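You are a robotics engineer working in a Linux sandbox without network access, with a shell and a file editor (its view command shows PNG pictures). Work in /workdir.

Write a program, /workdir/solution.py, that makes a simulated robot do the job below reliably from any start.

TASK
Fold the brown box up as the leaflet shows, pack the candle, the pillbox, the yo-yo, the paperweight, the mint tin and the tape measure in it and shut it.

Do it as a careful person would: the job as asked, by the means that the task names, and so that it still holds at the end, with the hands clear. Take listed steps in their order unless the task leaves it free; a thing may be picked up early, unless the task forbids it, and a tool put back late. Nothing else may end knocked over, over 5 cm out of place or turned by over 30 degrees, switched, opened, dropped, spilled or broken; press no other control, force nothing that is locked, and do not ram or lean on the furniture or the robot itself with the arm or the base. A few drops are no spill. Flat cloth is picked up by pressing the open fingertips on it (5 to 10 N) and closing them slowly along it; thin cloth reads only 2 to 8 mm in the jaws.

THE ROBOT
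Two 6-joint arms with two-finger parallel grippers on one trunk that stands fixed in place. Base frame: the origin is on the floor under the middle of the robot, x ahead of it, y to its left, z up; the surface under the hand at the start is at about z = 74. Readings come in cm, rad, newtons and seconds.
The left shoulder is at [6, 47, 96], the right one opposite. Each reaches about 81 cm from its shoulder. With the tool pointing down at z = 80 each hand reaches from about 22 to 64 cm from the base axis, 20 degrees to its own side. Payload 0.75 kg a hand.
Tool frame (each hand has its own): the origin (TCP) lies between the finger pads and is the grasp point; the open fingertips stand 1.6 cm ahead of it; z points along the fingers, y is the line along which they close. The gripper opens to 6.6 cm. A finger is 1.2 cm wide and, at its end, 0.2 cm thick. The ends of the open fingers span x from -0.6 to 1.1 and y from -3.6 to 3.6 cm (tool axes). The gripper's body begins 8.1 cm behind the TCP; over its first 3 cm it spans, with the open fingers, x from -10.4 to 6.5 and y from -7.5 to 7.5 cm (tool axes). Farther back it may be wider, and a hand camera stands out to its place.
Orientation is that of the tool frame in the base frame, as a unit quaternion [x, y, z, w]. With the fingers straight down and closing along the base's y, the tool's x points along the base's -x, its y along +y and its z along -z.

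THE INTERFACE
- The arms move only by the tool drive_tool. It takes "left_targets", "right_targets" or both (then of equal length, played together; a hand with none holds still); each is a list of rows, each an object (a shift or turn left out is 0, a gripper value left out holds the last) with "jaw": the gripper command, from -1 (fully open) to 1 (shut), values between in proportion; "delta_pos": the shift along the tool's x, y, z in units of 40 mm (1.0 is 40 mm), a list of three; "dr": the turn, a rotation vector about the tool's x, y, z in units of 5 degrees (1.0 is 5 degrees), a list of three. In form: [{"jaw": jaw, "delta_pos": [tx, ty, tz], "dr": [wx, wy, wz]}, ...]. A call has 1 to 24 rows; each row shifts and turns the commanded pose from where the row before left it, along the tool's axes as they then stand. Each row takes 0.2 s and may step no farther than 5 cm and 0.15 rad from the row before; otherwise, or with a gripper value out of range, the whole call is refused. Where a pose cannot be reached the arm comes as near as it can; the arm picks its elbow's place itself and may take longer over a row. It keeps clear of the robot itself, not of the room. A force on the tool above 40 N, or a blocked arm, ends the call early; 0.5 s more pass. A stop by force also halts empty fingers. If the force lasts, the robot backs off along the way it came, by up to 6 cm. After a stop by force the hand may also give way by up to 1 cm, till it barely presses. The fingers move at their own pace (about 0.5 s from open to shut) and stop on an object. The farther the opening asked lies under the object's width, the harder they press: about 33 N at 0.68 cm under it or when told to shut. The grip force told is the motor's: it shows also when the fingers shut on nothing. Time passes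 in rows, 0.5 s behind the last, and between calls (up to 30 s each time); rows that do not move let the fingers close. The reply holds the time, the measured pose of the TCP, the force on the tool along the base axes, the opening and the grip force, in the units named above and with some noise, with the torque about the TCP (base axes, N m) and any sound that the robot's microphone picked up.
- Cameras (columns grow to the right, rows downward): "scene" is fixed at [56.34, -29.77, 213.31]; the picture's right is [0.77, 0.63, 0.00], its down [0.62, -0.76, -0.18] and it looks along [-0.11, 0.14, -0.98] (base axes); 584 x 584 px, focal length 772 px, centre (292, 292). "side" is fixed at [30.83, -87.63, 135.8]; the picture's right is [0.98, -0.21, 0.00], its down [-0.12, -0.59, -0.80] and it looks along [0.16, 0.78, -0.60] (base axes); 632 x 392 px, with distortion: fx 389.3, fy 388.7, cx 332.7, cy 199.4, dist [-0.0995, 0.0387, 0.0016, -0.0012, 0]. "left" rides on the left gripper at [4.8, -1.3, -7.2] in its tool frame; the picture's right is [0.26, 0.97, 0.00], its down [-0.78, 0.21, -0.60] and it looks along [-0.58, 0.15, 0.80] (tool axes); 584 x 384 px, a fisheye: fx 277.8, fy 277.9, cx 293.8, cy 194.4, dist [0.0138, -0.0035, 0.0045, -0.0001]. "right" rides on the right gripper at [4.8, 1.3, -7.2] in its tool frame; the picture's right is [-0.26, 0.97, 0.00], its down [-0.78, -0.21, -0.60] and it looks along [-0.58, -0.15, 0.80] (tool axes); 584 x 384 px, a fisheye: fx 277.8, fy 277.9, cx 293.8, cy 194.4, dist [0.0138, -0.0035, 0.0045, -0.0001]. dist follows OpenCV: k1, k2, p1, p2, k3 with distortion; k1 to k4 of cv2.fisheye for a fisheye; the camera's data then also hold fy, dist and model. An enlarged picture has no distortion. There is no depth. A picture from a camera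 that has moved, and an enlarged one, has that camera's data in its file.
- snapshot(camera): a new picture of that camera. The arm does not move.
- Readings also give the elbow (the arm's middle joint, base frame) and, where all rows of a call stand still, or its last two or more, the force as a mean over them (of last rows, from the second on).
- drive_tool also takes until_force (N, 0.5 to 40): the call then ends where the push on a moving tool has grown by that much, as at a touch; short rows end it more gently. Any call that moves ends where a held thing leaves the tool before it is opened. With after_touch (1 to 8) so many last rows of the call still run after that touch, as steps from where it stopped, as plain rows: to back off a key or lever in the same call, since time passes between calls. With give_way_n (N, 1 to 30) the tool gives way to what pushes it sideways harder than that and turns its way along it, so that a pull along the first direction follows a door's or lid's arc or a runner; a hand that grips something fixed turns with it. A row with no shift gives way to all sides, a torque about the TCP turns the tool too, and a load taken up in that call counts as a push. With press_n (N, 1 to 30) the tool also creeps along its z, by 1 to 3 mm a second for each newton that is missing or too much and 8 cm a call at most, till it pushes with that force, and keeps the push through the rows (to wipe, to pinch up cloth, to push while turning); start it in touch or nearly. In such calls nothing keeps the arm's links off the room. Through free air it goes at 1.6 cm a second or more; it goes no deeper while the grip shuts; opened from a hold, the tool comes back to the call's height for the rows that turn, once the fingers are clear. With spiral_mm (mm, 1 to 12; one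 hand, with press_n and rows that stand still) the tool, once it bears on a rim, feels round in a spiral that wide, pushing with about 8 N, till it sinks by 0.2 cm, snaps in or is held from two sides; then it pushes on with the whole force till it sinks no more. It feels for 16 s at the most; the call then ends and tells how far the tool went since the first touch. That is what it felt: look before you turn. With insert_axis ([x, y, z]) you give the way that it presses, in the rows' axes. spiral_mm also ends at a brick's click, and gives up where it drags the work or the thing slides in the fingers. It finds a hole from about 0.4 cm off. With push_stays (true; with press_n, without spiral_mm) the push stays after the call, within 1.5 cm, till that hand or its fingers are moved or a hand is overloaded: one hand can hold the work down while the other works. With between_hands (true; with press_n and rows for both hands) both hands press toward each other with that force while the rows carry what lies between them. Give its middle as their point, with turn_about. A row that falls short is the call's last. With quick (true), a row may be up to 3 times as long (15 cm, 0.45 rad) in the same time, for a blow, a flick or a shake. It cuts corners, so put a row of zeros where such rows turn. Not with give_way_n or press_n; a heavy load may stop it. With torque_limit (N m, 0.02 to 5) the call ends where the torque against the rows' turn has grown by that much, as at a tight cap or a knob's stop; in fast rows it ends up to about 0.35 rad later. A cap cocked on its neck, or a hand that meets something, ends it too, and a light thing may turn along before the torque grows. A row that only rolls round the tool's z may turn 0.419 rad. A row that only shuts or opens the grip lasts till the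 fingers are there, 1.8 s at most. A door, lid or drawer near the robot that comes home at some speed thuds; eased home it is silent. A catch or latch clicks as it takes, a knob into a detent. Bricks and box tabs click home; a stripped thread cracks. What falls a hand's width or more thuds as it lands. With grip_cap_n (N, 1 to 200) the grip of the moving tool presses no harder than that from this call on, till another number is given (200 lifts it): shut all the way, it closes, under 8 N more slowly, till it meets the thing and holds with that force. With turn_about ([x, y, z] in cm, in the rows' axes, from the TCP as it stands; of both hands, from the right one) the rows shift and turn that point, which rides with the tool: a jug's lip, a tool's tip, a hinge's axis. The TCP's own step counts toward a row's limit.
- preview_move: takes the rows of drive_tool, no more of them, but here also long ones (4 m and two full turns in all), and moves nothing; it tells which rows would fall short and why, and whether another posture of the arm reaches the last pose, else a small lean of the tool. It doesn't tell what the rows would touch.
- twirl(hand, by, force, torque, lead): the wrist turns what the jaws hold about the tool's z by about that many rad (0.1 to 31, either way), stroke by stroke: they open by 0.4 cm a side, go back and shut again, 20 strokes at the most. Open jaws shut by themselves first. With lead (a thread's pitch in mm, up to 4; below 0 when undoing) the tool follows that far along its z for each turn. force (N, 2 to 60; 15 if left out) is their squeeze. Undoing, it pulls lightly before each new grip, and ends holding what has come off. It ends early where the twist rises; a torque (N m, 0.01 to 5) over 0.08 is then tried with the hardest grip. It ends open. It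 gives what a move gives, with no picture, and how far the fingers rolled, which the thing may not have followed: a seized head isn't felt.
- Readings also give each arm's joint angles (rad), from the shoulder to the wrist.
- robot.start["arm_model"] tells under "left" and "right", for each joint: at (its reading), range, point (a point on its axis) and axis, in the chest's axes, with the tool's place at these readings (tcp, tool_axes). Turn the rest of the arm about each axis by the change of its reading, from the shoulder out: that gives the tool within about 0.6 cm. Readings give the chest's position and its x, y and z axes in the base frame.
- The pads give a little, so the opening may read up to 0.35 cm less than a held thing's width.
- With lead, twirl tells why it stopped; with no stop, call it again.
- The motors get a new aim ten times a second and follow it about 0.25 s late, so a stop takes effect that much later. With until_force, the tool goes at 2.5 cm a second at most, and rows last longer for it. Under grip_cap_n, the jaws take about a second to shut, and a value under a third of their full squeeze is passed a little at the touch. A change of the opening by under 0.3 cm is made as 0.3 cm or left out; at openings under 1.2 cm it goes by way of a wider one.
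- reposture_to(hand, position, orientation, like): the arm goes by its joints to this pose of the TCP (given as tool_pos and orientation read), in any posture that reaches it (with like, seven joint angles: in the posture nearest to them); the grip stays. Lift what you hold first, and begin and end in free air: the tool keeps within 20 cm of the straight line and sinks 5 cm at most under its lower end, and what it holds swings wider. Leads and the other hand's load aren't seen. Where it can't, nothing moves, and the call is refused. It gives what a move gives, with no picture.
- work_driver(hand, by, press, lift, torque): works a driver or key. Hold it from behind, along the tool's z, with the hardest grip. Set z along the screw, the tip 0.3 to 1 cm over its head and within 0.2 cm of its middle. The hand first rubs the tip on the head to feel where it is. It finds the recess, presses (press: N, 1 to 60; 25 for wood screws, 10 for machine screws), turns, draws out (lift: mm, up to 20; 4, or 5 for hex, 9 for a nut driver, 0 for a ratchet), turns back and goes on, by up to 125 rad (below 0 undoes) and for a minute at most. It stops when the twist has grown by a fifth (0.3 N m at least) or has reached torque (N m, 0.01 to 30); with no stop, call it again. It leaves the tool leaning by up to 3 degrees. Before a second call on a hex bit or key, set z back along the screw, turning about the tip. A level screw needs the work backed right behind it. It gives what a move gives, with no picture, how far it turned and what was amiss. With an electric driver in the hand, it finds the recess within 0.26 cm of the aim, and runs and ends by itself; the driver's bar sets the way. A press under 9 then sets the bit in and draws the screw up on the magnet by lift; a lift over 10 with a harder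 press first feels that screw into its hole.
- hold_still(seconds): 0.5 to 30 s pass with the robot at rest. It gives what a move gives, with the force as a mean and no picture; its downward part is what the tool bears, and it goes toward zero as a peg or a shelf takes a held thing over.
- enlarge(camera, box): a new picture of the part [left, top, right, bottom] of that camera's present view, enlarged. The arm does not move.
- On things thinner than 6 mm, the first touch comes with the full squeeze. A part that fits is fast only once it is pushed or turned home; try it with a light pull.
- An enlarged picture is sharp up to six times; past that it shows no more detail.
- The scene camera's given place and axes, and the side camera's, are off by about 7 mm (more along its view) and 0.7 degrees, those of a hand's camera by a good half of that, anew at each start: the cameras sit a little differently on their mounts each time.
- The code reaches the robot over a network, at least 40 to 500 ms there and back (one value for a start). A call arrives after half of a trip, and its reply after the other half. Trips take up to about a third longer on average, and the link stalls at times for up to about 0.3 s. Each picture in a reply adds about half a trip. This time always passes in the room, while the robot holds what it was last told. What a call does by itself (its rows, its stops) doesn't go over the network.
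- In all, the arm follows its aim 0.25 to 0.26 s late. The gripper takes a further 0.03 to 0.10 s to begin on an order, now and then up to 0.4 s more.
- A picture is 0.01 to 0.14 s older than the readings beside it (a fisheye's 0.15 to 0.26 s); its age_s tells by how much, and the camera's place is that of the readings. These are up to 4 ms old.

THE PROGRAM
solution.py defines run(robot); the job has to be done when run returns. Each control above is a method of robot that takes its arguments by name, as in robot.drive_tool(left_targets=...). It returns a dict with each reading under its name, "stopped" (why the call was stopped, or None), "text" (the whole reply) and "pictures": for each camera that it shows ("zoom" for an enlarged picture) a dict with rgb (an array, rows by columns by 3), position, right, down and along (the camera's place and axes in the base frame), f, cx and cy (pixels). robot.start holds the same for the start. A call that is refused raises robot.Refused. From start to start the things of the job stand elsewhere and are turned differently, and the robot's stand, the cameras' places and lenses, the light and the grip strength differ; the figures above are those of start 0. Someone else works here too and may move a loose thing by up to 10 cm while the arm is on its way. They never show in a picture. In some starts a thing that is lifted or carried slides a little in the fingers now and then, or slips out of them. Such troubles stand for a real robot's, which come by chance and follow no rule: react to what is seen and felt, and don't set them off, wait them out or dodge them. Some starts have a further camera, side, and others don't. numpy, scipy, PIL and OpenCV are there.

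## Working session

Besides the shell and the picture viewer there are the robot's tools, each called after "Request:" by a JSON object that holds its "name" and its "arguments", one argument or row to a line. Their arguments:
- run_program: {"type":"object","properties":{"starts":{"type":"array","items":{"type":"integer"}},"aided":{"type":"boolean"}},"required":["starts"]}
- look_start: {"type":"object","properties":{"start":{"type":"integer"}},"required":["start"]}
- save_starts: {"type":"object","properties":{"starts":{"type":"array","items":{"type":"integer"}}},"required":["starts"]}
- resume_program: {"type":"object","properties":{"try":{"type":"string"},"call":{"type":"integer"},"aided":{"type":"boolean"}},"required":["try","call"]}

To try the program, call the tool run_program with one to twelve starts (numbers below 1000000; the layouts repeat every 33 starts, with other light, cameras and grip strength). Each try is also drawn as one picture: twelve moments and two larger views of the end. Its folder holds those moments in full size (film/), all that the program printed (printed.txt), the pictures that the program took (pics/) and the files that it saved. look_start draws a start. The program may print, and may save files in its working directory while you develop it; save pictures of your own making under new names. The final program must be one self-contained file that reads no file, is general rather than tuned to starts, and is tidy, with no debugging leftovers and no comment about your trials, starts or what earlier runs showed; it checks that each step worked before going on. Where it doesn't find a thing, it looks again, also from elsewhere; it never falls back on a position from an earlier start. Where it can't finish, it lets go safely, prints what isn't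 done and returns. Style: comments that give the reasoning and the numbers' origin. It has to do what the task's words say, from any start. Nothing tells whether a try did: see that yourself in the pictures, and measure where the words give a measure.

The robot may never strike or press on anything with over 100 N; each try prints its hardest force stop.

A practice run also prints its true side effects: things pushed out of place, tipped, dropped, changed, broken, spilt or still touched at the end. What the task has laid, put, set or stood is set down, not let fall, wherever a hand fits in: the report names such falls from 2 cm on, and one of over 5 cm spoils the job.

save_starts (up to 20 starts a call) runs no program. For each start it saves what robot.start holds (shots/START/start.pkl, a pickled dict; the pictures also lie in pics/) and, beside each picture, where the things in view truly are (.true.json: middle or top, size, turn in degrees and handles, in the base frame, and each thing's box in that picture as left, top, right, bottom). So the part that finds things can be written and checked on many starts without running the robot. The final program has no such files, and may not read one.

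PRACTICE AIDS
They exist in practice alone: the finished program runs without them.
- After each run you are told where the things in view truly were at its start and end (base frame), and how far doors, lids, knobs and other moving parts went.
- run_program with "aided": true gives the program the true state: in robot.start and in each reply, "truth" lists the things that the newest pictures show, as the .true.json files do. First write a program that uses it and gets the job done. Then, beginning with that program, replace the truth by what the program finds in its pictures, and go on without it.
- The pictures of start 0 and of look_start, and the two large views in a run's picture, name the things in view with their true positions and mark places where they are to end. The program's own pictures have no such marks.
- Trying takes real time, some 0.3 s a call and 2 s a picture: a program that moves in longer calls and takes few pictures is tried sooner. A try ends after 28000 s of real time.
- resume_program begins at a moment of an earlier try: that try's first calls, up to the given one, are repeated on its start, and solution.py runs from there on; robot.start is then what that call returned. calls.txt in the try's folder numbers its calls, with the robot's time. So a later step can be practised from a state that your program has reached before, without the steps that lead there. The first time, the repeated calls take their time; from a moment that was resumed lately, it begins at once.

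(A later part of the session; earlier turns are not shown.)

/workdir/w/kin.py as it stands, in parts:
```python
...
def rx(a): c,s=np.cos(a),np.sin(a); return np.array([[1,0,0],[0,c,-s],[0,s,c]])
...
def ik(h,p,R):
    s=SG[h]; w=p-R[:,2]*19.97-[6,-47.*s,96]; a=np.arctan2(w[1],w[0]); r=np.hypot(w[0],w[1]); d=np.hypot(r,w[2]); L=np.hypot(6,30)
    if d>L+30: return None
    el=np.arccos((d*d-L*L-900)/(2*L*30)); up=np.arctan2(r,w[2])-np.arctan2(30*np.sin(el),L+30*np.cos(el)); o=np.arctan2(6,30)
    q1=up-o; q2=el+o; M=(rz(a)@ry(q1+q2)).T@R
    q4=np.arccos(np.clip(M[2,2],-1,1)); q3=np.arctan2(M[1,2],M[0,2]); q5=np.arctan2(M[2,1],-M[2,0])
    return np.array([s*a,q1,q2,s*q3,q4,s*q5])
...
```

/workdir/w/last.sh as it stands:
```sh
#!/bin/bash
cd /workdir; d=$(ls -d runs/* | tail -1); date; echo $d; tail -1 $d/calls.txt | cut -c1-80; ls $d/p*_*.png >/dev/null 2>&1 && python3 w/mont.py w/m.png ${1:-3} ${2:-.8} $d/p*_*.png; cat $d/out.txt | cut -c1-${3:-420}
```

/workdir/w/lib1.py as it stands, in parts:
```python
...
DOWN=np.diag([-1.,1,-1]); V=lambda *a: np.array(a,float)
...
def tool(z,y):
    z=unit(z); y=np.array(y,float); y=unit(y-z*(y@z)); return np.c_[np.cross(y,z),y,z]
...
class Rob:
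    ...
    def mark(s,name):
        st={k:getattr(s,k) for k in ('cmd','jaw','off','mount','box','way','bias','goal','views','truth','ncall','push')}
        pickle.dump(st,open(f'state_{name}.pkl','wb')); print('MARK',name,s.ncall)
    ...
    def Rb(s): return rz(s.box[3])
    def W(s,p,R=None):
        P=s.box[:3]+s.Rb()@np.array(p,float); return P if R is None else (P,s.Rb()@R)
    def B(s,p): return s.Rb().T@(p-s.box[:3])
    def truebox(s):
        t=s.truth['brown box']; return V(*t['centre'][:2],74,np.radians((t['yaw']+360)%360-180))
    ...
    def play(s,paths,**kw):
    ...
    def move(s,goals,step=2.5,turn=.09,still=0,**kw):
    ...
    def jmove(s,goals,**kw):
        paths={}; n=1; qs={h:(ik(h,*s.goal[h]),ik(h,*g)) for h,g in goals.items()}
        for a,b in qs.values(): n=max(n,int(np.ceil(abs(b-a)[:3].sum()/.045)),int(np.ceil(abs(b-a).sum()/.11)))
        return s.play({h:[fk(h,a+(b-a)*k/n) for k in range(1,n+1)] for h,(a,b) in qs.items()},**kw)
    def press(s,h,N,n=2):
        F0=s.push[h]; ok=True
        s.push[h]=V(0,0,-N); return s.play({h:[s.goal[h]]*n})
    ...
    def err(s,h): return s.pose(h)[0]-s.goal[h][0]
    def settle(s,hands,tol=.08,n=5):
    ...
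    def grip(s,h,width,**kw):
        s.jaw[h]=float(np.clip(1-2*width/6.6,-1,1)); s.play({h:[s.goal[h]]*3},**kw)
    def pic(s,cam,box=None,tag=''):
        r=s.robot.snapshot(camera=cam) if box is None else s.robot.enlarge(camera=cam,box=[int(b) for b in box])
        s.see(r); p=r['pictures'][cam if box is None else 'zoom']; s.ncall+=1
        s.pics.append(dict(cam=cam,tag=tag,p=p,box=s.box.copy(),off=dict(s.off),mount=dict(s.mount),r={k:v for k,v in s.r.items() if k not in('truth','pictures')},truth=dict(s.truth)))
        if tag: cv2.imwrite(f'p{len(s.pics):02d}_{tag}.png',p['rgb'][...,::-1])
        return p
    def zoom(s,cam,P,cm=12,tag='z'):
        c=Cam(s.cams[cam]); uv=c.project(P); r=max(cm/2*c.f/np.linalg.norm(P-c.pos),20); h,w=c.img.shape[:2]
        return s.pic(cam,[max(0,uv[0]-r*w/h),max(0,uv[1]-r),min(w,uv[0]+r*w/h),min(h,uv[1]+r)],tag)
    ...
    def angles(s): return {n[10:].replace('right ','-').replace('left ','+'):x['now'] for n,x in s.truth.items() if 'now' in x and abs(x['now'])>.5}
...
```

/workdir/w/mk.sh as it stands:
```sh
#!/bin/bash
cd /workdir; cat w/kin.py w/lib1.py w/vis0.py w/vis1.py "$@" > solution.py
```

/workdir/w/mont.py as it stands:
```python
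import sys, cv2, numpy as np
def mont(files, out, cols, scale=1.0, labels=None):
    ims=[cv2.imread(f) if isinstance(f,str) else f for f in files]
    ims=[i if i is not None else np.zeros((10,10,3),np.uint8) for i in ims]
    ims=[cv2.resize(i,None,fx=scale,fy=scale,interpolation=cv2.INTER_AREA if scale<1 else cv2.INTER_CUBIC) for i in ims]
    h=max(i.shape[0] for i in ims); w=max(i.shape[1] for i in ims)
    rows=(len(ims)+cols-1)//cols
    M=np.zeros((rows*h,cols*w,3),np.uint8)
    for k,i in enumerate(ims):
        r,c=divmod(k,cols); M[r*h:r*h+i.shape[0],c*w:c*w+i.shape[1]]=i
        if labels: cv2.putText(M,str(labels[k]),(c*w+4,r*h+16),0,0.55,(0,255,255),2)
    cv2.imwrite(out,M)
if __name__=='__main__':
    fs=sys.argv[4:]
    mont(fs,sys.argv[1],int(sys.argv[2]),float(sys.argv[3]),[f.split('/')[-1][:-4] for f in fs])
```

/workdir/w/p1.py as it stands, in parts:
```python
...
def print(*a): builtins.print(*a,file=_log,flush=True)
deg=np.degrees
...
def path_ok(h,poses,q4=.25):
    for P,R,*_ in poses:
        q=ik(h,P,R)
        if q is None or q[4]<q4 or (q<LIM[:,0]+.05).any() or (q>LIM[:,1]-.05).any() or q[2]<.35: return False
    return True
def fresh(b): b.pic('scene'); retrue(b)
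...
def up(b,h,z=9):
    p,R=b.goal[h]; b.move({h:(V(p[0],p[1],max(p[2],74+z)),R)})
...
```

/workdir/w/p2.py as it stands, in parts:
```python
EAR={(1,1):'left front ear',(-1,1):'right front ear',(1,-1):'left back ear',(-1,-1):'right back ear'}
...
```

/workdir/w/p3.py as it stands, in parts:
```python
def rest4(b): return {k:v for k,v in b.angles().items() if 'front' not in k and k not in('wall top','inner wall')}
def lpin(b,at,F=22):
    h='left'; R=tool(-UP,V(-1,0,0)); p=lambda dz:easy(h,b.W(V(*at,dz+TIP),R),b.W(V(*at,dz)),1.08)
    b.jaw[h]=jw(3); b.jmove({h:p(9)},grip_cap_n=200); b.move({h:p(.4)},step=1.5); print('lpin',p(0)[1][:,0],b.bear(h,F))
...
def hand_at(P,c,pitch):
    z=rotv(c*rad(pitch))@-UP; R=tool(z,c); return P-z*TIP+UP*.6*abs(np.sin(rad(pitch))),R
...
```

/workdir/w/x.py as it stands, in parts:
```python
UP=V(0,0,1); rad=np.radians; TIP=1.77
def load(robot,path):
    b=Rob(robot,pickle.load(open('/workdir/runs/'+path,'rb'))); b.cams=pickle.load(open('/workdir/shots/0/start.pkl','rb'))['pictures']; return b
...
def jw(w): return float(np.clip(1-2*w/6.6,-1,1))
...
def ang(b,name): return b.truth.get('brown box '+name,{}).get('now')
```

View /workdir/start0/pics/000_scene.png

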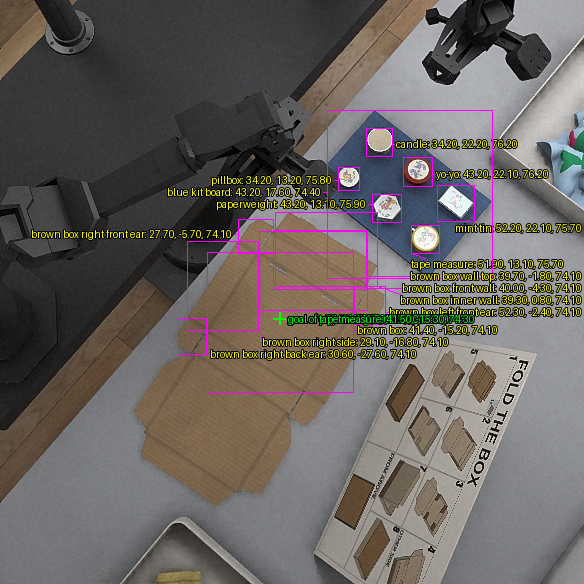

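```bash
cd /workdir; ls runs | tail -8; ls runs/040_start0 runs/040_start0/film; cat runs/040_start0/out.txt; ls runs/036_start0
```

```text
033_start0
034_start0
035_start0
036_start0
037_start0
038_start0
039_start0
040_start0
runs/040_start0:
calls.txt
film
film.png
out.txt
p10_b.png
pics
printed.txt
solution.py
state_back.pkl
state_lifted.pkl

runs/040_start0/film:
00_1037s.png
01_1048s.png
02_1071s.png
03_1073s.png
04_1078s.png
05_1090s.png
06_1093s.png
07_1095s.png
08_1096s.png
09_1098s.png
10_1107s.png
11_1118s.png
  ! stops so far: 5, the hardest at 40 N
lpin [-0.02 -0.97  0.24] bear[10. 18. 20.]:19
q [array([ 0.23,  0.36,  2.17, -0.14,  0.64,  0.34]), array([ 0.53,  0.31,  1.97, -0.48,  1.19,  0.79]), array([ 0.82,  0.58,  1.51, -0.67,  1.88,  0.9 ])] [-1.  0.  0.]
28 {'-side': 89.4, '-back ear': 65.6, '+side': 89.7, 'lid': 26.9, '+back ear': 61.6, '-lid wing': 93.8, '+lid wing': 85.6, 'lid flap': 87.9} [ 0.2 -0.1  0. ] 0.22
56 {'-side': 89.2, '-back ear': 65.6, '+side': 89.7, 'lid': 54.4, '+back ear': 61.6, '-lid wing': 93.8, '+lid wing': 85.6, 'lid flap': 80.0} [ 0.2 -0.1  0. ] 0.26
rest {'-side': 89.2, '-back ear': 65.9, '+side': 89.7, 'lid': 18.4, '+back ear': 61.6, '-lid wing': 93.8, '+lid wing': 85.6, 'lid flap': 86.3}
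MARK lifted 767
  ! stops so far: 6, the hardest at 40 N
  ! stopped in row 3 (right hand): the force on the tool passed its limit at 40 N (the readings are from after the stop); the commanded pose is now the measured one
STOP stopped in row 3 (right hand): the force on the tool passed its limit at 40 N (the readings are from after the stop); the commanded pose is now the measured one
  ! stops so far: 7, the hardest at 48 N
  ! stopped in row 3 (right hand): the force on the tool passed its limit at 48 N (the readings are from after the stop); the commanded pose is now the measured one
STOP stopped in row 3 (right hand): the force on the tool passed its limit at 48 N (the readings are from after the stop); the commanded pose is now the measured one
  ! stops so far: 8, the hardest at 52 N
  ! stopped in row 5 (right hand): the force on the tool passed its limit at 52 N (the readings are from after the stop); the commanded pose is now the measured one
STOP stopped in row 5 (right hand): the force on the tool passed its limit at 52 N (the readings are from after the stop); the commanded pose is now the measured one
5.0 {'-side': 89.2, '-back ear': 65.9, '+side': 89.7, 'lid': 10.4, '+back ear': 61.6, '-lid wing': 93.8, '+lid wing': 85.6, 'lid flap': 73.3}
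45 {'-side': 89.2, '-back ear': 65.8, '+side': 89.7, 'lid': 41.7, '+back ear': 61.6, '-lid wing': 93.8, '+lid wing': 85.6, 'lid flap': 81.0}
60 {'-side': 89.2, '-back ear': 65.8, '+side': 89.7, 'lid': 54.3, '+back ear': 61.6, '-lid wing': 93.8, '+lid wing': 85.6, 'lid flap': 81.0}
75 {'-side': 89.2, '-back ear': 65.8, '+side': 89.7, 'lid': 69.2, '+back ear': 61.6, '-lid wing': 93.8, '+lid wing': 85.6, 'lid flap': 81.0}
88 {'-side': 89.2, '-back ear': 65.8, '+side': 89.7, 'lid': 82.7, '+back ear': 61.6, '-lid wing': 93.8, '+lid wing': 85.6, 'lid flap': 81.0}
rest {'-side': 89.2, '-back ear': 65.7, '+side': 89.0, 'lid': 34.2, '+back ear': 61.6, '-lid wing': 93.8, '+lid wing': 85.6, 'lid flap': 83.1}
MARK back 790
Traceback (most recent call last):
  File "solution.py", line 390, in run
    try: main(robot)
         ~~~~^^^^^^^
  File "solution.py", line 544, in main
    b.jaw[h]=jw(3); b.jmove({h:pose(12)}); b.move({h:pose(0)}); b.grip(h,0); b.box=V(33,-2.5,74,0); b.move({h:pose(0)},step=1); b.grip(h,3); b.move({h:pose(14)}); b.jmove({h:(V(45,-25,102),DOWN)}); fresh(b); print(b.box)
                    ~~~~~~~^^^^^^^^^^^^^^
  File "solution.py", line 117, in jmove
    for a,b in qs.values(): n=max(n,int(np.ceil(abs(b-a)[:3].sum()/.045)),int(np.ceil(abs(b-a).sum()/.11)))
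                                                    ~^~
TypeError: unsupported operand type(s) for -: 'NoneType' and 'float'

calls.txt
film
film.png
out.txt
p01_s.png
p03_s.png
p04_f.png
pics
printed.txt
solution.py
state_rolled.pkl
state_seated.pkl
```

```bash
cd /workdir; ls runs/040_start0/pics | head -30; tail -50 runs/040_start0/calls.txt | cut -c1-150; cat runs/040_start0/printed.txt | tail -30 | cut -c1-400
```

```text
812_zoom.json
812_zoom.png
816_scene.json
816_scene.png
828_scene.json
828_scene.png
830_scene.json
830_scene.png
834_scene.json
834_scene.png
840_scene.json
840_scene.png
842_scene.json
842_scene.png
844_scene.json
844_scene.png
846_scene.json
846_scene.png
848_scene.json
848_scene.png
849_side.json
849_side.png
857_scene.json
857_scene.png
743 1035.3 s drive_tool
744 1036.5 s drive_tool
745 1036.6 s enlarge
746 1037.7 s drive_tool
747 1043.1 s drive_tool
748 1047.8 s drive_tool
749 1047.8 s snapshot
750 1052.5 s drive_tool
751 1054.3 s drive_tool
752 1055.3 s drive_tool
753 1056.3 s drive_tool
754 1057.3 s drive_tool
755 1062.8 s drive_tool
756 1063.8 s drive_tool
757 1065.0 s drive_tool
758 1065.9 s drive_tool
759 1068.7 s drive_tool
760 1070.8 s drive_tool
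761 1070.9 s snapshot
762 1073.0 s drive_tool
763 1073.0 s snapshot
764 1074.9 s drive_tool
765 1076.3 s drive_tool
766 1077.5 s drive_tool
767 1077.6 s snapshot
768 1083.1 s drive_tool
769 1086.3 s drive_tool
770 1087.5 s drive_tool
771 1088.6 s drive_tool
772 1090.1 s drive_tool
773 1090.2 s snapshot
774 1093.0 s drive_tool
775 1093.1 s snapshot
776 1094.6 s drive_tool
777 1094.7 s snapshot
778 1096.1 s drive_tool
779 1096.2 s snapshot
780 1097.5 s drive_tool
781 1097.6 s snapshot
782 1097.8 s snapshot
783 1099.0 s drive_tool
784 1100.3 s drive_tool
785 1101.3 s drive_tool
786 1102.5 s drive_tool
787 1104.5 s drive_tool
788 1105.5 s drive_tool
789 1107.1 s drive_tool
790 1107.2 s snapshot
791 1112.7 s drive_tool
792 1117.9 s drive_tool
```

View /workdir/runs/040_start0/film.png

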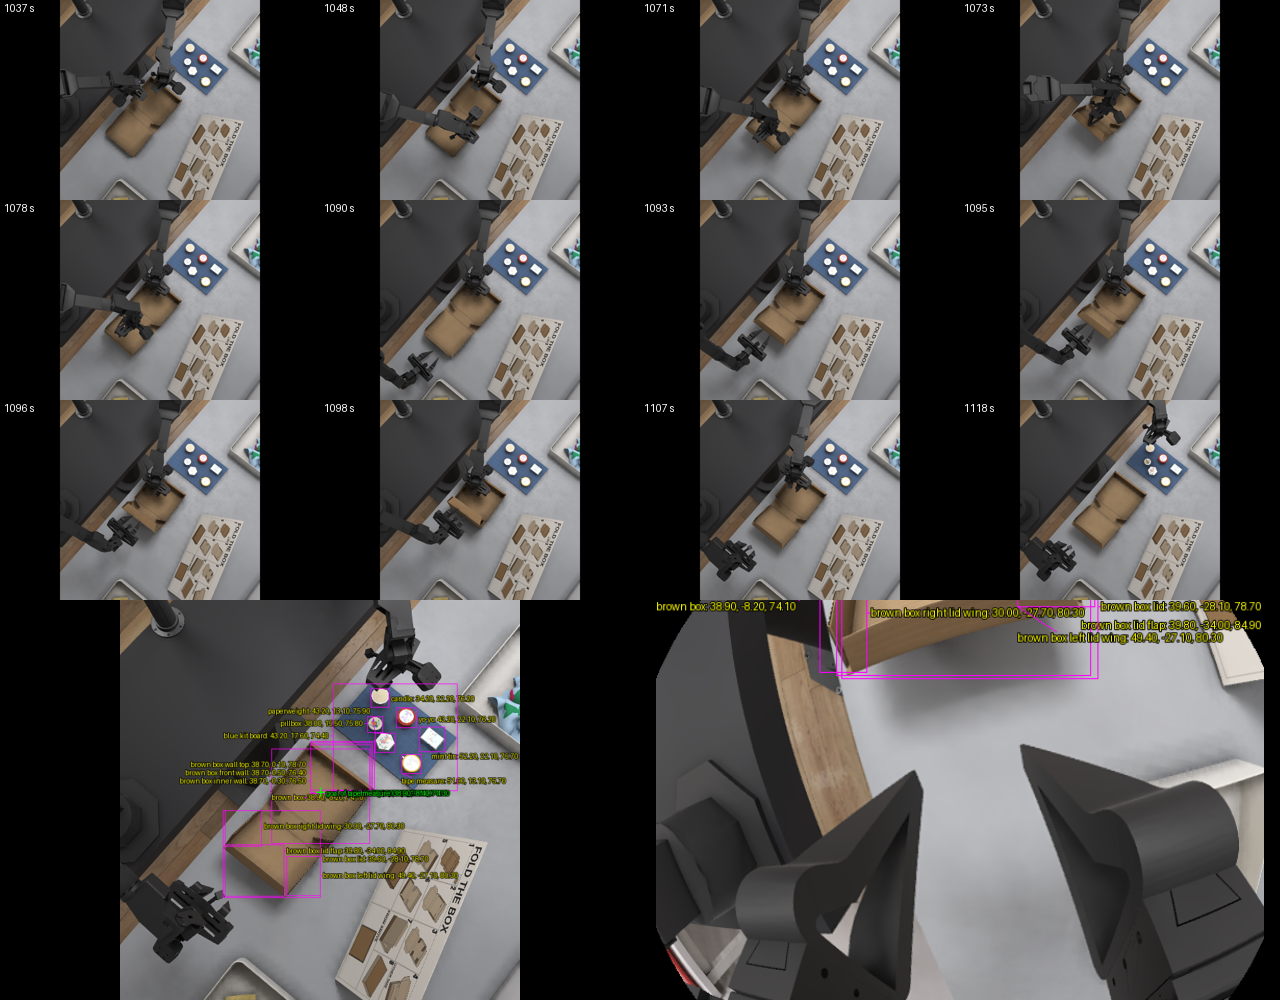

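```bash
cd /workdir
cat >> w/p3.py <<'E'
def ear_home(b,sx,tilt=20):
    h='right'; z=V(0,np.sin(rad(tilt)),-np.cos(rad(tilt))); R=tool(z,V(1,0,0)); name=EAR[sx,-1]
    P=lambda a,y,zz,w,j=None:b.W(V(sx*(10.15-a+w/2),y,zz)-z*TIP,R)+(jw(w if j is None else j),)
    b.jaw[h]=jw(4.5); b.jmove({h:P(2.6,-12,8,4.5)[:2]},grip_cap_n=200); b.move({h:P(2.6,-12,1.8,4.5)[:2]}); b.settle([h],.15,2)
    L=[]
    def note(): b.pic('scene'); L.append(f"{ang(b,name):.0f} w{b.r[h+'_width']} f{b.r[h+'_finger_force']}")
    b.move({h:P(2.6,-7,1.8,4.5)[:2]},step=1); note()
    b.play({h:[P(2.6+(.2-2.6)*k,-7+.6*k,1.8,4.5+(.4-4.5)*k) for k in np.linspace(0,1,7)[1:]]},grip_cap_n=15); b.grip(h,0); note()
    b.play({h:[P(2.6+(.2-2.6)*k,-7+.6*k,1.8,4.5+(.4-4.5)*k) for k in np.linspace(1,0,7)[1:]]+[P(2.6,y,1.8,4.5) for y in(-7.7,-8.4,-9,-9.5,-10,-10.5)]}); up(b,h,10); note(); print(name,L,b.B(b.truebox()[:3]))
def back_up(b,top=55):
    h='right'; H=V(0,-8.65,.15); G=V(0,-29.4,1.8)
    def pose(be,dz=0):
        Q=rx(-rad(be)); z=Q@rx(-rad(5))@-UP; return b.W(H+Q@(G-H)-z*(TIP+dz),tool(z,V(0,1,0)))
    b.jaw[h]=jw(3); b.jmove({h:pose(0,7)}); b.move({h:pose(0)}); b.settle([h],.15,2); b.grip(h,0,grip_cap_n=12)
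    for a in range(0,top-5,14):
        b.play({h:[pose(x) for x in np.linspace(a,min(a+14,top),5)[1:]]}); b.pic('scene'); t=b.truebox(); print(a+14,rest4(b),b.B(t[:3]).round(1),b.r[h+'_width'],b.B(V(*b.truth['brown box lid']['centre'])))
    b.play({h:[pose(x) for x in np.linspace(top,27,7)[1:]]}); b.grip(h,3,grip_cap_n=200); b.move({h:pose(27,6)}); b.pic('scene'); print('rest',rest4(b),b.B(V(*b.truth['brown box lid']['centre']))); b.mark('lifted')
E
cat > w/e9.py <<'E'
def main(robot):
    b=load(robot,'036_start0/state_seated.pkl'); up(b,'left',14); b.jmove({'right':(V(45,-28,92),tool(-UP,V(-1,0,0)))}); fresh(b); lpin(b,(0,3))
    ear_home(b,1); ear_home(b,-1); b.mark('homed'); back_up(b); b.pic('side',tag='b')
E
w/mk.sh w/x.py w/p1.py w/p2.py w/p3.py w/e9.py
```

```text
(no output)
```

Request:
{"name": "resume_program", "arguments": {
  "try": "036_start0",
  "call": 745,
  "aided": true
}}

```text
start 0: the program ran to its end; ended at 1123 s after 54 calls; force stops 0; side effects: favour box is still touched; picture: runs/041_start0/film.png
truly, at the start (base frame, cm): brown box middle [41.4, -15.2, 74.1], turned -172.0 degrees; candle middle [34.2, 22.2, 76.2], turned -90.0 degrees; brown box inside top [41.5, -15.3, 74.3], turned -172.0 degrees; pillbox middle [34.2, 13.2, 75.8], turned -90.0 degrees; yo-yo middle [43.2, 22.1, 76.2], turned -90.0 degrees; paperweight middle [43.2, 13.1, 75.9], turned -90.0 degrees; mint tin middle [52.2, 22.1, 75.7], turned -90.0 degrees; tape measure middle [51.9, 13.1, 75.7], turned -90.0 degrees; blue kit board middle [43.2, 17.6, 74.4], turned -90.0 degrees; brown box right front ear middle [27.7, -5.7, 74.1], turned to -0.0 degrees (shut 90.0, open 0.0); brown box wall top middle [39.7, -1.8, 74.1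], turned to -0.0 degrees (shut 90.0, open 0.0); brown box front wall middle [40.0, -4.3, 74.1], turned to -0.0 degrees (shut 90.0, open 0.0); brown box inner wall middle [39.3, 0.8, 74.1], turned to 0.0 degrees (shut 90.0, open 0.0); brown box right side middle [29.1, -16.8, 74.1], turned to 0.0 degrees (shut 90.0, open 0.0); brown box left front ear middle [52.3, -2.4, 74.1], turned to -0.0 degrees (shut 90.0, open 0.0); brown box right back ear middle [30.6, -27.6, 74.1], turned to 0.0 degrees (shut 90.0, open 0.0)
truly, at the end (base frame, cm): brown box middle [38.7, -12.1, 74.1], turned 180.0 degrees; candle middle [34.2, 22.2, 76.2], turned -90.0 degrees; brown box inside top [38.7, -12.3, 74.3], turned 180.0 degrees; pillbox middle [38.0, 15.5, 75.8], turned -91.0 degrees; yo-yo middle [43.2, 22.1, 76.2], turned -90.0 degrees; paperweight middle [43.2, 13.1, 75.9], turned -90.0 degrees; mint tin middle [52.2, 22.1, 75.7], turned -90.0 degrees; tape measure middle [51.9, 13.1, 75.7], turned -90.0 degrees; brown box inner wall middle [38.8, -4.1, 76.5], turned to 91.1 degrees (shut 90.0, open 0.0); brown box front wall middle [38.8, -3.4, 76.4], turned to 89.3 degrees (shut 90.0, open 0.0); brown box wall top middle [38.8, -3.7, 78.7], turned to 88.0 degrees (shut 90.0, open 0.0); brown box left front ear middle [46.1, -3.8, 76.4], turned to 89.6 degrees (shut 90.0, open 0.0); brown box right side middle [28.6, -12.1, 76.4], turned to 90.4 degrees (shut 90.0, open 0.0); brown box left side middle [48.9, -12.1, 76.4], turned to 89.1 degrees (shut 90.0, open 0.0); brown box right back ear middle [31.1, -20.2, 76.4], turned to 94.0 degrees (shut 90.0, open 0.0); brown box lid flap middle [38.7, -40.9, 79.3], turned to 93.0 degrees (shut 90.0, open 0.0)
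truly, parts that move: brown box right front ear turns from 90 (shut) to 0 (open) degrees: -0 at the start, -0 to 89.6 on the way, 89.6 at the end; brown box wall top turns from 90 (shut) to 0 (open) degrees: -0 at the start, -0 to 88 on the way, 88 at the end; brown box front wall turns from 90 (shut) to 0 (open) degrees: -0 at the start, -0 to 89.4 on the way, 89.3 at the end; brown box inner wall turns from 90 (shut) to 0 (open) degrees: 0 at the start, 0 to 91.1 on the way, 91.1 at the end; brown box right side turns from 90 (shut) to 0 (open) degrees: 0 at the start, 0 to 90.4 on the way, 90.4 at the end; brown box left front ear turns from 90 (shut) to 0 (open) degrees: -0 at the start, -0 to 89.6 on the way, 89.6 at the end; brown box right back ear turns from 90 (shut) to 0 (open) degrees: 0 at the start, 0 to 172 on the way, 94 at the end; brown box back wall turns from 90 (shut) to 0 (open) degrees: -0 at the start, -0 to -0 on the way, 0 at the end
```

```bash
cd /workdir; w/last.sh
```

```text
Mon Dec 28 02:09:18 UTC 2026
runs/041_start0
799 1122.8 s snapshot
  ! stops so far: 5, the hardest at 40 N
lpin [-0.03 -0.95  0.3 ] bear[10. 17. 18. 21.]:22
left back ear ['135 w4.48 f0.7', '172 w0.63 f14.4', '93 w4.51 f0.0'] [ 0.32 -0.13  0.  ]
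right back ear ['131 w4.51 f0.0', '172 w0.59 f16.7', '94 w4.51 f0.0'] [ 0.32 -0.13  0.  ]
MARK homed 780
14 {'-side': 90.4, '-back ear': 94.0, '+side': 89.1, 'lid': 7.3, '+back ear': 92.7, '-lid wing': 93.8, '+lid wing': 85.6, 'lid flap': 92.9} [ 0.3 -0.1  0. ] 0.22 [  0.42 -21.03   3.1 ]
28 {'-side': 90.4, '-back ear': 94.0, '+side': 89.1, 'lid': 12.7, '+back ear': 92.7, '-lid wing': 93.8, '+lid wing': 85.6, 'lid flap': 92.2} [ 0.3 -0.1  0. ] 0.22 [  0.42 -20.03   5.7 ]
42 {'-side': 90.4, '-back ear': 94.0, '+side': 89.1, 'lid': 12.9, '+back ear': 92.7, '-lid wing': 93.8, '+lid wing': 85.6, 'lid flap': 92.0} [ 0.3 -0.1  0. ] 0.22 [  0.42 -18.33   8.3 ]
56 {'-side': 90.4, '-back ear': 94.0, '+side': 89.1, 'lid': 12.9, '+back ear': 92.7, '-lid wing': 93.8, '+lid wing': 85.6, 'lid flap': 91.4} [ 0.3 -0.1  0. ] 0.22 [  0.42 -16.23  10.3 ]
rest {'-side': 90.4, '-back ear': 94.0, '+side': 89.1, 'lid': -1.5, '+back ear': 92.7, '-lid wing': 93.8, '+lid wing': 85.6, 'lid flap': 93.0} [  0.22 -21.23   2.3 ]
MARK lifted 798
```

```bash
cd /workdir; python3 - <<'E'
import pickle
s=pickle.load(open('runs/041_start0/state_lifted.pkl','rb'))
for n,x in s['truth'].items():
    if 'box' in n: print(n,{k:v for k,v in x.items() if k not in('name',)})
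E
cat runs/041_start0/printed.txt | tail -5
```

```text
brown box {'centre': [38.7, -12.1, 74.1], 'size': [20.3, 17.3, 0.3], 'yaw': 180.0, 'tilt': 0, 'foot_top_z': [74.0, 74.3]}
brown box inside {'top': [38.7, -12.3, 74.3], 'size': [17.6, 13.6], 'yaw': 180.0}
pillbox {'centre': [38.0, 15.5, 75.8], 'size': [3.9, 3.9, 1.8], 'yaw': -91.0, 'tilt': 0, 'foot_top_z': [74.9, 76.7]}
brown box right front ear {'centre': [31.5, -3.7, 76.4], 'handles': [[33.7, -3.7, 75.9]], 'moves': 'turns', 'axis': [-0.01, 0.0, -1.0], 'pivot': [28.6, -3.7, 76.5], 'now': 89.6, 'shut_open': [90.0, 0.0]}
brown box wall top {'centre': [38.8, -3.7, 78.7], 'moves': 'turns', 'axis': [1.0, 0.0, 0.0], 'pivot': [38.8, -3.4, 78.6], 'now': 88.0, 'shut_open': [90.0, 0.0]}
brown box front wall {'centre': [38.8, -3.4, 76.4], 'moves': 'turns', 'axis': [1.0, 0.0, 0.0], 'pivot': [38.8, -3.4, 74.1], 'now': 89.3, 'shut_open': [90.0, 0.0]}
brown box inner wall {'centre': [38.8, -4.1, 76.5], 'handles': [[38.8, -4.2, 75.1]], 'moves': 'turns', 'axis': [1.0, 0.0, 0.0], 'pivot': [38.8, -4.1, 78.7], 'now': 91.1, 'shut_open': [90.0, 0.0]}
brown box right side {'centre': [28.6, -12.1, 76.4], 'moves': 'turns', 'axis': [0.0, 1.0, 0.0], 'pivot': [28.6, -12.1, 74.1], 'now': 90.4, 'shut_open': [90.0, 0.0]}
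brown box left front ear {'centre': [46.1, -3.8, 76.4], 'handles': [[43.9, -3.7, 75.6]], 'moves': 'turns', 'axis': [0.02, 0.0, 1.0], 'pivot': [49.0, -3.8, 76.5], 'now': 89.6, 'shut_open': [90.0, 0.0]}
brown box right back ear {'centre': [31.1, -20.2, 76.4], 'handles': [[33.0, -20.1, 75.9]], 'moves': 'turns', 'axis': [0.01, 0.0, 1.0], 'pivot': [28.6, -20.4, 76.5], 'now': 94.0, 'shut_open': [90.0, 0.0]}
brown box back wall {'centre': [38.8, -23.0, 74.2], 'moves': 'turns', 'axis': [-1.0, 0.0, 0.0], 'pivot': [38.8, -20.7, 74.1], 'now': 0.0, 'shut_open': [90.0, 0.0]}
brown box left side {'centre': [48.9, -12.1, 76.4], 'moves': 'turns', 'axis': [0.0, -1.0, 0.0], 'pivot': [48.9, -12.1, 74.1], 'now': 89.1, 'shut_open': [90.0, 0.0]}
brown box lid {'centre': [38.7, -33.2, 76.3], 'moves': 'turns', 'axis': [-1.0, 0.0, 0.0], 'pivot': [38.7, -25.2, 75.0], 'now': -1.5, 'shut_open': [90.0, 0.0]}
brown box left back ear {'centre': [46.5, -20.3, 76.4], 'handles': [[44.6, -20.2, 75.5]], 'moves': 'turns', 'axis': [-0.01, 0.0, -1.0], 'pivot': [49.0, -20.4, 76.5], 'now': 92.7, 'shut_open': [90.0, 0.0]}
brown box right lid wing {'centre': [29.3, -33.7, 75.9], 'handles': [[29.4, -34.8, 77.0]], 'moves': 'turns', 'axis': [0.0, 1.0, 0.0], 'pivot': [29.2, -33.5, 74.2], 'now': 93.8, 'shut_open': [90.0, 0.0]}
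brown box left lid wing {'centre': [48.6, -33.8, 75.9], 'handles': [[48.7, -34.8, 77.0]], 'moves': 'turns', 'axis': [0.0, -1.0, 0.0], 'pivot': [48.5, -33.5, 74.2], 'now': 85.6, 'shut_open': [90.0, 0.0]}
brown box lid flap {'centre': [38.7, -40.9, 79.3], 'handles': [[38.7, -40.7, 80.4]], 'moves': 'turns', 'axis': [-1.0, 0.0, 0.0], 'pivot': [38.7, -41.3, 77.5], 'now': 93.0, 'shut_open': [90.0, 0.0]}
box leaflet {'centre': [75.8, -19.5, 87.3], 'size': [42.0, 19.3, 26.5], 'yaw': -76.0, 'tilt': 0, 'foot_top_z': [74.0, 100.5]}
```

View /workdir/runs/041_start0/film.png

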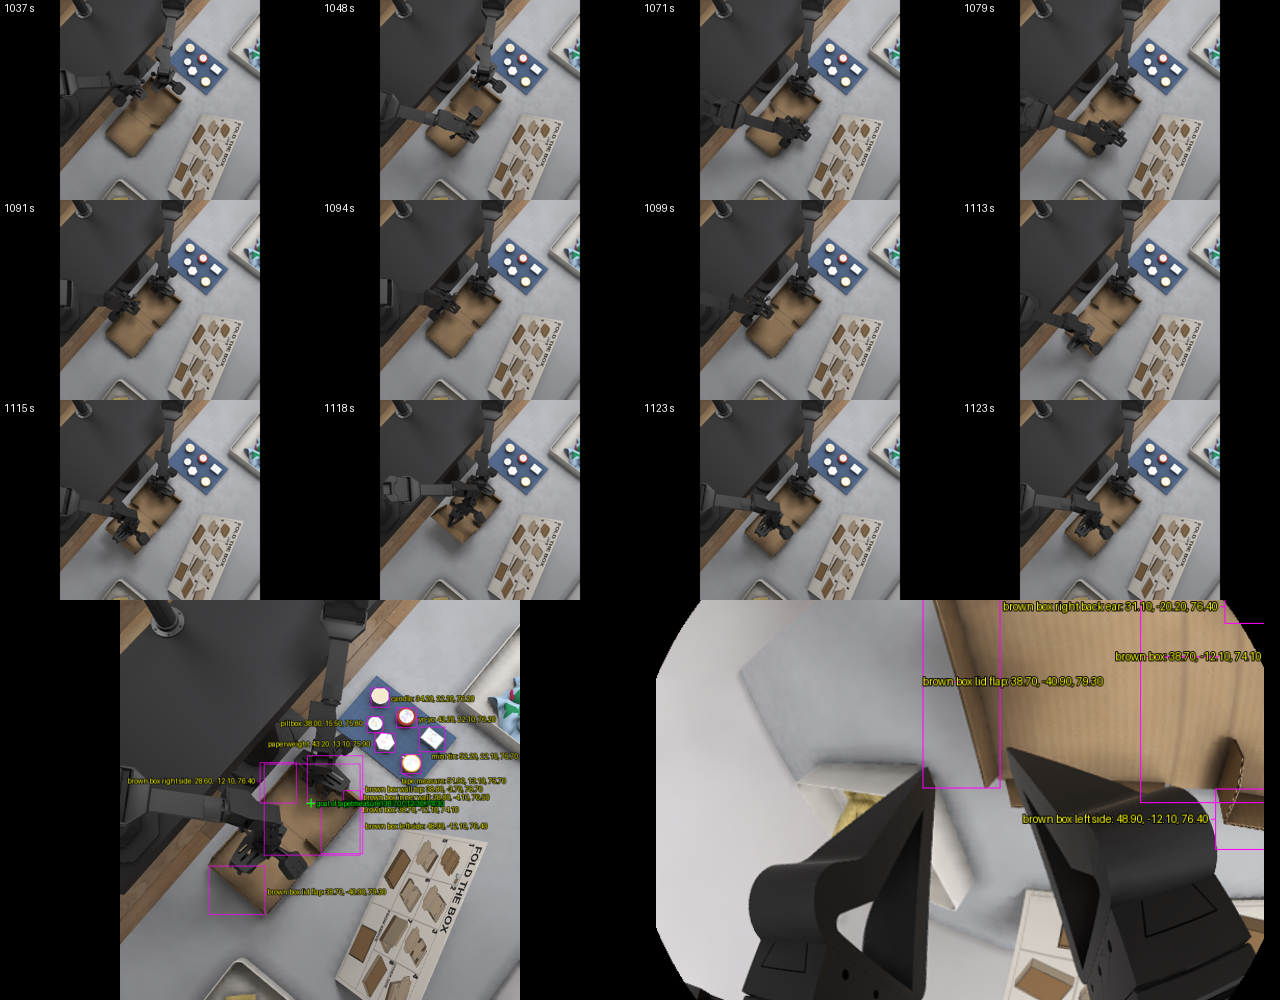

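```bash
cd /workdir
cat >> w/p3.py <<'E'
def beta(b):
    p=b.B(V(*b.truth['brown box lid']['pivot'])-b.Rb()@b.tb); return round(deg(np.arctan2(p[2]-.15,-8.65-p[1])))
def lidst(b,tag):
    b.pic('scene'); t=b.truebox(); a=b.angles(); print(tag,'be',beta(b),{k:a.get(k) for k in('lid','lid flap','-lid wing','+lid wing','-back ear')},(b.B(t[:3])-b.tb)[:2].round(1),round(deg(t[3]-b.box[3])),'tilt',b.truth['brown box'].get('tilt'),b.r['right_width'],b.r['right_ft_force'])
def wing_up(b,sx=1,top=93):
    h='right'; H=V(0,-8.65,.15); G=V(9.66*sx,-13.22-9,1.7)
    def pose(be,dz=0):
        Q=rx(-rad(be)); z=rx(-rad(-25+be*.65))@-UP; return b.W(H+Q@(G-H)-z*(TIP+dz),tool(z,V(1,0,0)))
    print([ik(h,*pose(a)).round(2) for a in(0,30,60,top)])
    b.jaw[h]=jw(3); b.jmove({h:pose(0,7)}); b.move({h:pose(0)}); b.settle([h],.15,2); b.grip(h,0,grip_cap_n=10)
    for a in range(0,top-5,31):
        b.play({h:[pose(x) for x in np.linspace(a,min(a+31,top),8)[1:]]}); lidst(b,a+31)
    b.play({h:[pose(x) for x in np.linspace(top,42,12)[1:]]}); b.grip(h,3,grip_cap_n=200); b.move({h:pose(42,7)}); lidst(b,'rest')
def transfer(b,h,name,P,yaw):
    b.pic('scene'); t=b.truth[name]; A=V(*t['centre'][:2],t['foot_top_z'][0]+.3); sz=t['size']; a0=rad(t['yaw'])+(0 if sz[0]<=sz[1] else np.pi/2); w=min(sz[:2])
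    rnd=sz[0]==sz[1]; best=None
    for pitch in (0,8,-8,15,-15,22,-22):
        for a in (np.arange(12)*np.pi/6 if rnd else a0+V(0,np.pi)):
            for e in (yaw,yaw+np.pi):
                ps=[hand_at(Q+UP*dz,V(np.cos(x),np.sin(x),0),pitch) for Q,x in((A,a),(P,e)) for dz in(0,7)]
                if path_ok(h,ps):
                    c=abs(pitch)/10+sum(abs(ik(h,*p)[5]) for p in ps)/4
                    if best is None or c<best[0]: best=c,ps,pitch
    if best is None: return False
    a,a1,p,p1=best[1]; b.jaw[h]=-1; b.jmove({h:a1},grip_cap_n=200); b.move({h:(a[0]+UP*2.5,a[1])}); b.settle([h],.12,2); b.move({h:a}); b.grip(h,0,grip_cap_n=15); w1=b.r[h+'_width']
    b.move({h:a1}); b.jmove({h:p1}); b.move({h:(p[0]+UP*1.5,p[1])}); b.settle([h],.12,2); b.move({h:(p[0]-UP*.1,p[1])},step=.6); e=b.err(h); b.grip(h,min(w1+.8,6.6),grip_cap_n=200); b.move({h:p1}); b.jmove({h:PARK[h]}); b.pic('scene')
    print(name,h,'pitch',best[2],'w',w,w1,'err',e,'at',b.B(V(*b.truth[name]['centre'])),'want',b.B(P)); return True
PARK={'left':(V(33,22,90),DOWN),'right':(V(30,-20,96),DOWN)}
E
cat > w/e9.py <<'E'
def main(robot):
    b=load(robot,'041_start0/state_homed.pkl'); wing_up(b); b.press('left',0); up(b,'left',12); b.jmove(PARK); fresh(b); b.mark('back')
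    for n,c in zip(('candle','pillbox','paperweight','tape measure','mint tin','yo-yo'),((5.9,-3.4),(0,-3.6),(-5.9,-3.4),(5.9,2.8),(0,2.8),(-5.9,2.8))):
        if not transfer(b,'left',n,V(34,2.5,74.3),0): print('no reach',n)
        if not transfer(b,'right',n,b.W(V(*c,.6)),b.box[3]+np.pi/2): print('no reach',n)
    fresh(b); b.mark('packed'); b.zoom('scene',b.W(V(0,-5,0)),36,'p')
E
w/mk.sh w/x.py w/p1.py w/p2.py w/p3.py w/e9.py
```

```text
(no output)
```

Request:
{"name": "resume_program", "arguments": {
  "try": "041_start0",
  "call": 780,
  "aided": true
}}

```text
start 0: the program ran to its end; ended at 1115 s after 8 calls; force stops 0; side effects: favour box is still touched; favour box left dust is still touched; picture: runs/042_start0/film.png
truly, at the start (base frame, cm): brown box middle [41.4, -15.2, 74.1], turned -172.0 degrees; candle middle [34.2, 22.2, 76.2], turned -90.0 degrees; brown box inside top [41.5, -15.3, 74.3], turned -172.0 degrees; pillbox middle [34.2, 13.2, 75.8], turned -90.0 degrees; yo-yo middle [43.2, 22.1, 76.2], turned -90.0 degrees; paperweight middle [43.2, 13.1, 75.9], turned -90.0 degrees; mint tin middle [52.2, 22.1, 75.7], turned -90.0 degrees; tape measure middle [51.9, 13.1, 75.7], turned -90.0 degrees; blue kit board middle [43.2, 17.6, 74.4], turned -90.0 degrees; brown box right front ear middle [27.7, -5.7, 74.1], turned to -0.0 degrees (shut 90.0, open 0.0); brown box wall top middle [39.7, -1.8, 74.1], turned to -0.0 degrees (shut 90.0, open 0.0); brown box front wall middle [40.0, -4.3, 74.1], turned to -0.0 degrees (shut 90.0, open 0.0); brown box inner wall middle [39.3, 0.8, 74.1], turned to 0.0 degrees (shut 90.0, open 0.0); brown box right side middle [29.1, -16.8, 74.1], turned to 0.0 degrees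 (shut 90.0, open 0.0); brown box left front ear middle [52.3, -2.4, 74.1], turned to -0.0 degrees (shut 90.0, open 0.0); brown box right back ear middle [30.6, -27.6, 74.1], turned to 0.0 degrees (shut 90.0, open 0.0)
truly, at the end (base frame, cm): brown box middle [38.8, -12.1, 74.1], turned -180.0 degrees; candle middle [34.2, 22.2, 76.2], turned -90.0 degrees; brown box inside top [38.8, -12.2, 74.3], turned -180.0 degrees; pillbox middle [38.0, 15.5, 75.8], turned -91.0 degrees; yo-yo middle [43.2, 22.1, 76.2], turned -90.0 degrees; paperweight middle [43.2, 13.1, 75.9], turned -90.0 degrees; mint tin middle [52.2, 22.1, 75.7], turned -90.0 degrees; tape measure middle [51.9, 13.1, 75.7], turned -90.0 degrees; brown box left lid wing middle [48.5, -30.9, 82.3], turned to 90.1 degrees (shut 90.0, open 0.0); brown box inner wall middle [38.8, -4.1, 76.5], turned to 91.1 degrees (shut 90.0, open 0.0); brown box front wall middle [38.8, -3.4, 76.4], turned to 89.3 degrees (shut 90.0, open 0.0); brown box wall top middle [38.8, -3.7, 78.7], turned to 88.0 degrees (shut 90.0, open 0.0); brown box lid middle [38.8, -31.6, 80.6], turned to 4.5 degrees (shut 90.0, open 0.0); brown box right side middle [28.7, -12.1, 76.4], turned to 90.4 degrees (shut 90.0, open 0.0); brown box left side middle [49.0, -12.1, 76.4], turned to 89.1 degrees (shut 90.0, open 0.0); brown box lid flap middle [38.8, -37.4, 86.5], turned to 92.5 degrees (shut 90.0, open 0.0)
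truly, parts that move: brown box right front ear turns from 90 (shut) to 0 (open) degrees: -0 at the start, -0 to 89.6 on the way, 89.6 at the end; brown box wall top turns from 90 (shut) to 0 (open) degrees: -0 at the start, -0 to 88 on the way, 88 at the end; brown box front wall turns from 90 (shut) to 0 (open) degrees: -0 at the start, -0 to 89.4 on the way, 89.3 at the end; brown box inner wall turns from 90 (shut) to 0 (open) degrees: 0 at the start, 0 to 91.1 on the way, 91.1 at the end; brown box right side turns from 90 (shut) to 0 (open) degrees: 0 at the start, 0 to 90.4 on the way, 90.4 at the end; brown box left front ear turns from 90 (shut) to 0 (open) degrees: -0 at the start, -0 to -0 on the way, -0 at the end; brown box right back ear turns from 90 (shut) to 0 (open) degrees: 0 at the start, 0 to 172 on the way, 94 at the end; brown box back wall turns from 90 (shut) to 0 (open) degrees: -0 at the start, -0 to -0 on the way, 0 at the end
```

```bash
cd /workdir; w/last.sh
```

```text
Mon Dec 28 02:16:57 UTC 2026
runs/042_start0
788 1114.8 s snapshot
[array([0.09, 0.6 , 1.79, 0.62, 0.81, 1.21]), array([0.31, 0.47, 1.67, 0.11, 0.98, 1.82]), array([ 0.56,  0.58,  1.34, -0.21,  1.36,  2.19]), array([ 0.77,  1.05,  0.54, -0.47,  1.97,  2.25])]
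  ! stops so far: 5, the hardest at 40 N
 ~~~~~^^^^^^^^
  File "solution.py", line 560, in lidst
    b.pic('scene'); t=b.truebox(); a=b.angles(); print(tag,'be',beta(b),{k:a.get(k) for k in('lid','lid flap','-lid wing','+lid wing','-back ear')},(b.B(t[:3])-b.tb)[:2].round(1),round(deg(t[3]-b.box[3])),'tilt',b.truth['brown box'].get('tilt'),b.r['right_width'],b.r['right_ft_force'])
                                                                ~~~~^^^
  File "solution.py", line 558, in beta
    p=b.B(V(*b.truth['brown box lid']['pivot'])-b.Rb()@b.tb); return round(deg(np.arctan2(p[2]-.15,-8.65-p[1])))
                                                       ^^^^
AttributeError: 'Rob' object has no attribute 'tb'. Did you mean: 'Rb'?
```

```bash
cd /workdir; sed -i 's/b=load(robot,.041_start0\/state_homed.pkl.); wing_up/b=load(robot,"041_start0\/state_homed.pkl"); b.tb=V(.22,.07,0); wing_up/' w/e9.py; cat w/e9.py | head -2; w/mk.sh w/x.py w/p1.py w/p2.py w/p3.py w/e9.py
```

```text
def main(robot):
    b=load(robot,"041_start0/state_homed.pkl"); b.tb=V(.22,.07,0); wing_up(b); b.press('left',0); up(b,'left',12); b.jmove(PARK); fresh(b); b.mark('back')
```

Request:
{"name": "resume_program", "arguments": {
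  "try": "041_start0",
  "call": 780,
  "aided": true
}}

```text
start 0: the program ran to its end; ended at 1568 s after 249 calls; force stops 0; side effects: none; picture: runs/043_start0/film.png
truly, at the start (base frame, cm): brown box middle [41.4, -15.2, 74.1], turned -172.0 degrees; candle middle [34.2, 22.2, 76.2], turned -90.0 degrees; brown box inside top [41.5, -15.3, 74.3], turned -172.0 degrees; pillbox middle [34.2, 13.2, 75.8], turned -90.0 degrees; yo-yo middle [43.2, 22.1, 76.2], turned -90.0 degrees; paperweight middle [43.2, 13.1, 75.9], turned -90.0 degrees; mint tin middle [52.2, 22.1, 75.7], turned -90.0 degrees; tape measure middle [51.9, 13.1, 75.7], turned -90.0 degrees; blue kit board middle [43.2, 17.6, 74.4], turned -90.0 degrees; brown box right front ear middle [27.7, -5.7, 74.1], turned to -0.0 degrees (shut 90.0, open 0.0); brown box wall top middle [39.7, -1.8, 74.1], turned to -0.0 degrees (shut 90.0, open 0.0); brown box front wall middle [40.0, -4.3, 74.1], turned to -0.0 degrees (shut 90.0, open 0.0); brown box inner wall middle [39.3, 0.8, 74.1], turned to 0.0 degrees (shut 90.0, open 0.0); brown box right side middle [29.1, -16.8, 74.1], turned to 0.0 degrees (shut 90.0, open 0.0); brown box left front ear middle [52.3, -2.4, 74.1], turned to -0.0 degrees (shut 90.0, open 0.0); brown box right back ear middle [30.6, -27.6, 74.1], turned to 0.0 degrees (shut 90.0, open 0.0)
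truly, at the end (base frame, cm): brown box middle [38.8, -12.1, 74.1], turned -180.0 degrees; candle middle [44.6, -15.9, 75.6], turned 145.0 degrees; brown box inside top [38.8, -12.3, 74.3], turned -180.0 degrees; pillbox middle [38.6, -15.4, 75.2], turned 150.0 degrees; yo-yo middle [32.8, -9.3, 75.6], turned 151.0 degrees; paperweight middle [33.0, -15.6, 75.3], turned -179.0 degrees; mint tin middle [38.5, -9.1, 75.1], turned 90.0 degrees; tape measure middle [44.7, -9.1, 75.2], turned 88.0 degrees; brown box right lid wing middle [29.3, -31.3, 82.1], turned to 93.8 degrees (shut 90.0, open 0.0); blue kit board middle [43.2, 17.6, 74.4], turned -90.0 degrees; brown box right back ear middle [31.2, -20.3, 76.4], turned to 93.8 degrees (shut 90.0, open 0.0); brown box right side middle [28.6, -12.2, 76.4], turned to 90.4 degrees (shut 90.0, open 0.0); brown box lid middle [38.9, -31.8, 80.4], turned to -0.8 degrees (shut 90.0, open 0.0); brown box lid flap middle [38.9, -38.0, 86.0], turned to 91.8 degrees (shut 90.0, open 0.0); brown box back wall middle [38.8, -22.8, 75.3], turned to 30.1 degrees (shut 90.0, open 0.0); brown box wall top middle [38.7, -3.8, 78.7], turned to 88.0 degrees (shut 90.0, open 0.0)
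truly, parts that move: brown box right front ear turns from 90 (shut) to 0 (open) degrees: -0 at the start, -0 to 89.6 on the way, 89.6 at the end; brown box wall top turns from 90 (shut) to 0 (open) degrees: -0 at the start, -0 to 88 on the way, 88 at the end; brown box front wall turns from 90 (shut) to 0 (open) degrees: -0 at the start, -0 to 89.4 on the way, 89.4 at the end; brown box inner wall turns from 90 (shut) to 0 (open) degrees: 0 at the start, 0 to 91.1 on the way, 91.1 at the end; brown box right side turns from 90 (shut) to 0 (open) degrees: 0 at the start, 0 to 90.4 on the way, 90.4 at the end; brown box left front ear turns from 90 (shut) to 0 (open) degrees: -0 at the start, -0 to -0 on the way, -0 at the end; brown box right back ear turns from 90 (shut) to 0 (open) degrees: 0 at the start, 0 to 94 on the way, 93.8 at the end; brown box left side turns from 90 (shut) to 0 (open) degrees: 89.1 at the start, 89.1 to 89.1 on the way, 89.1 at the end
```

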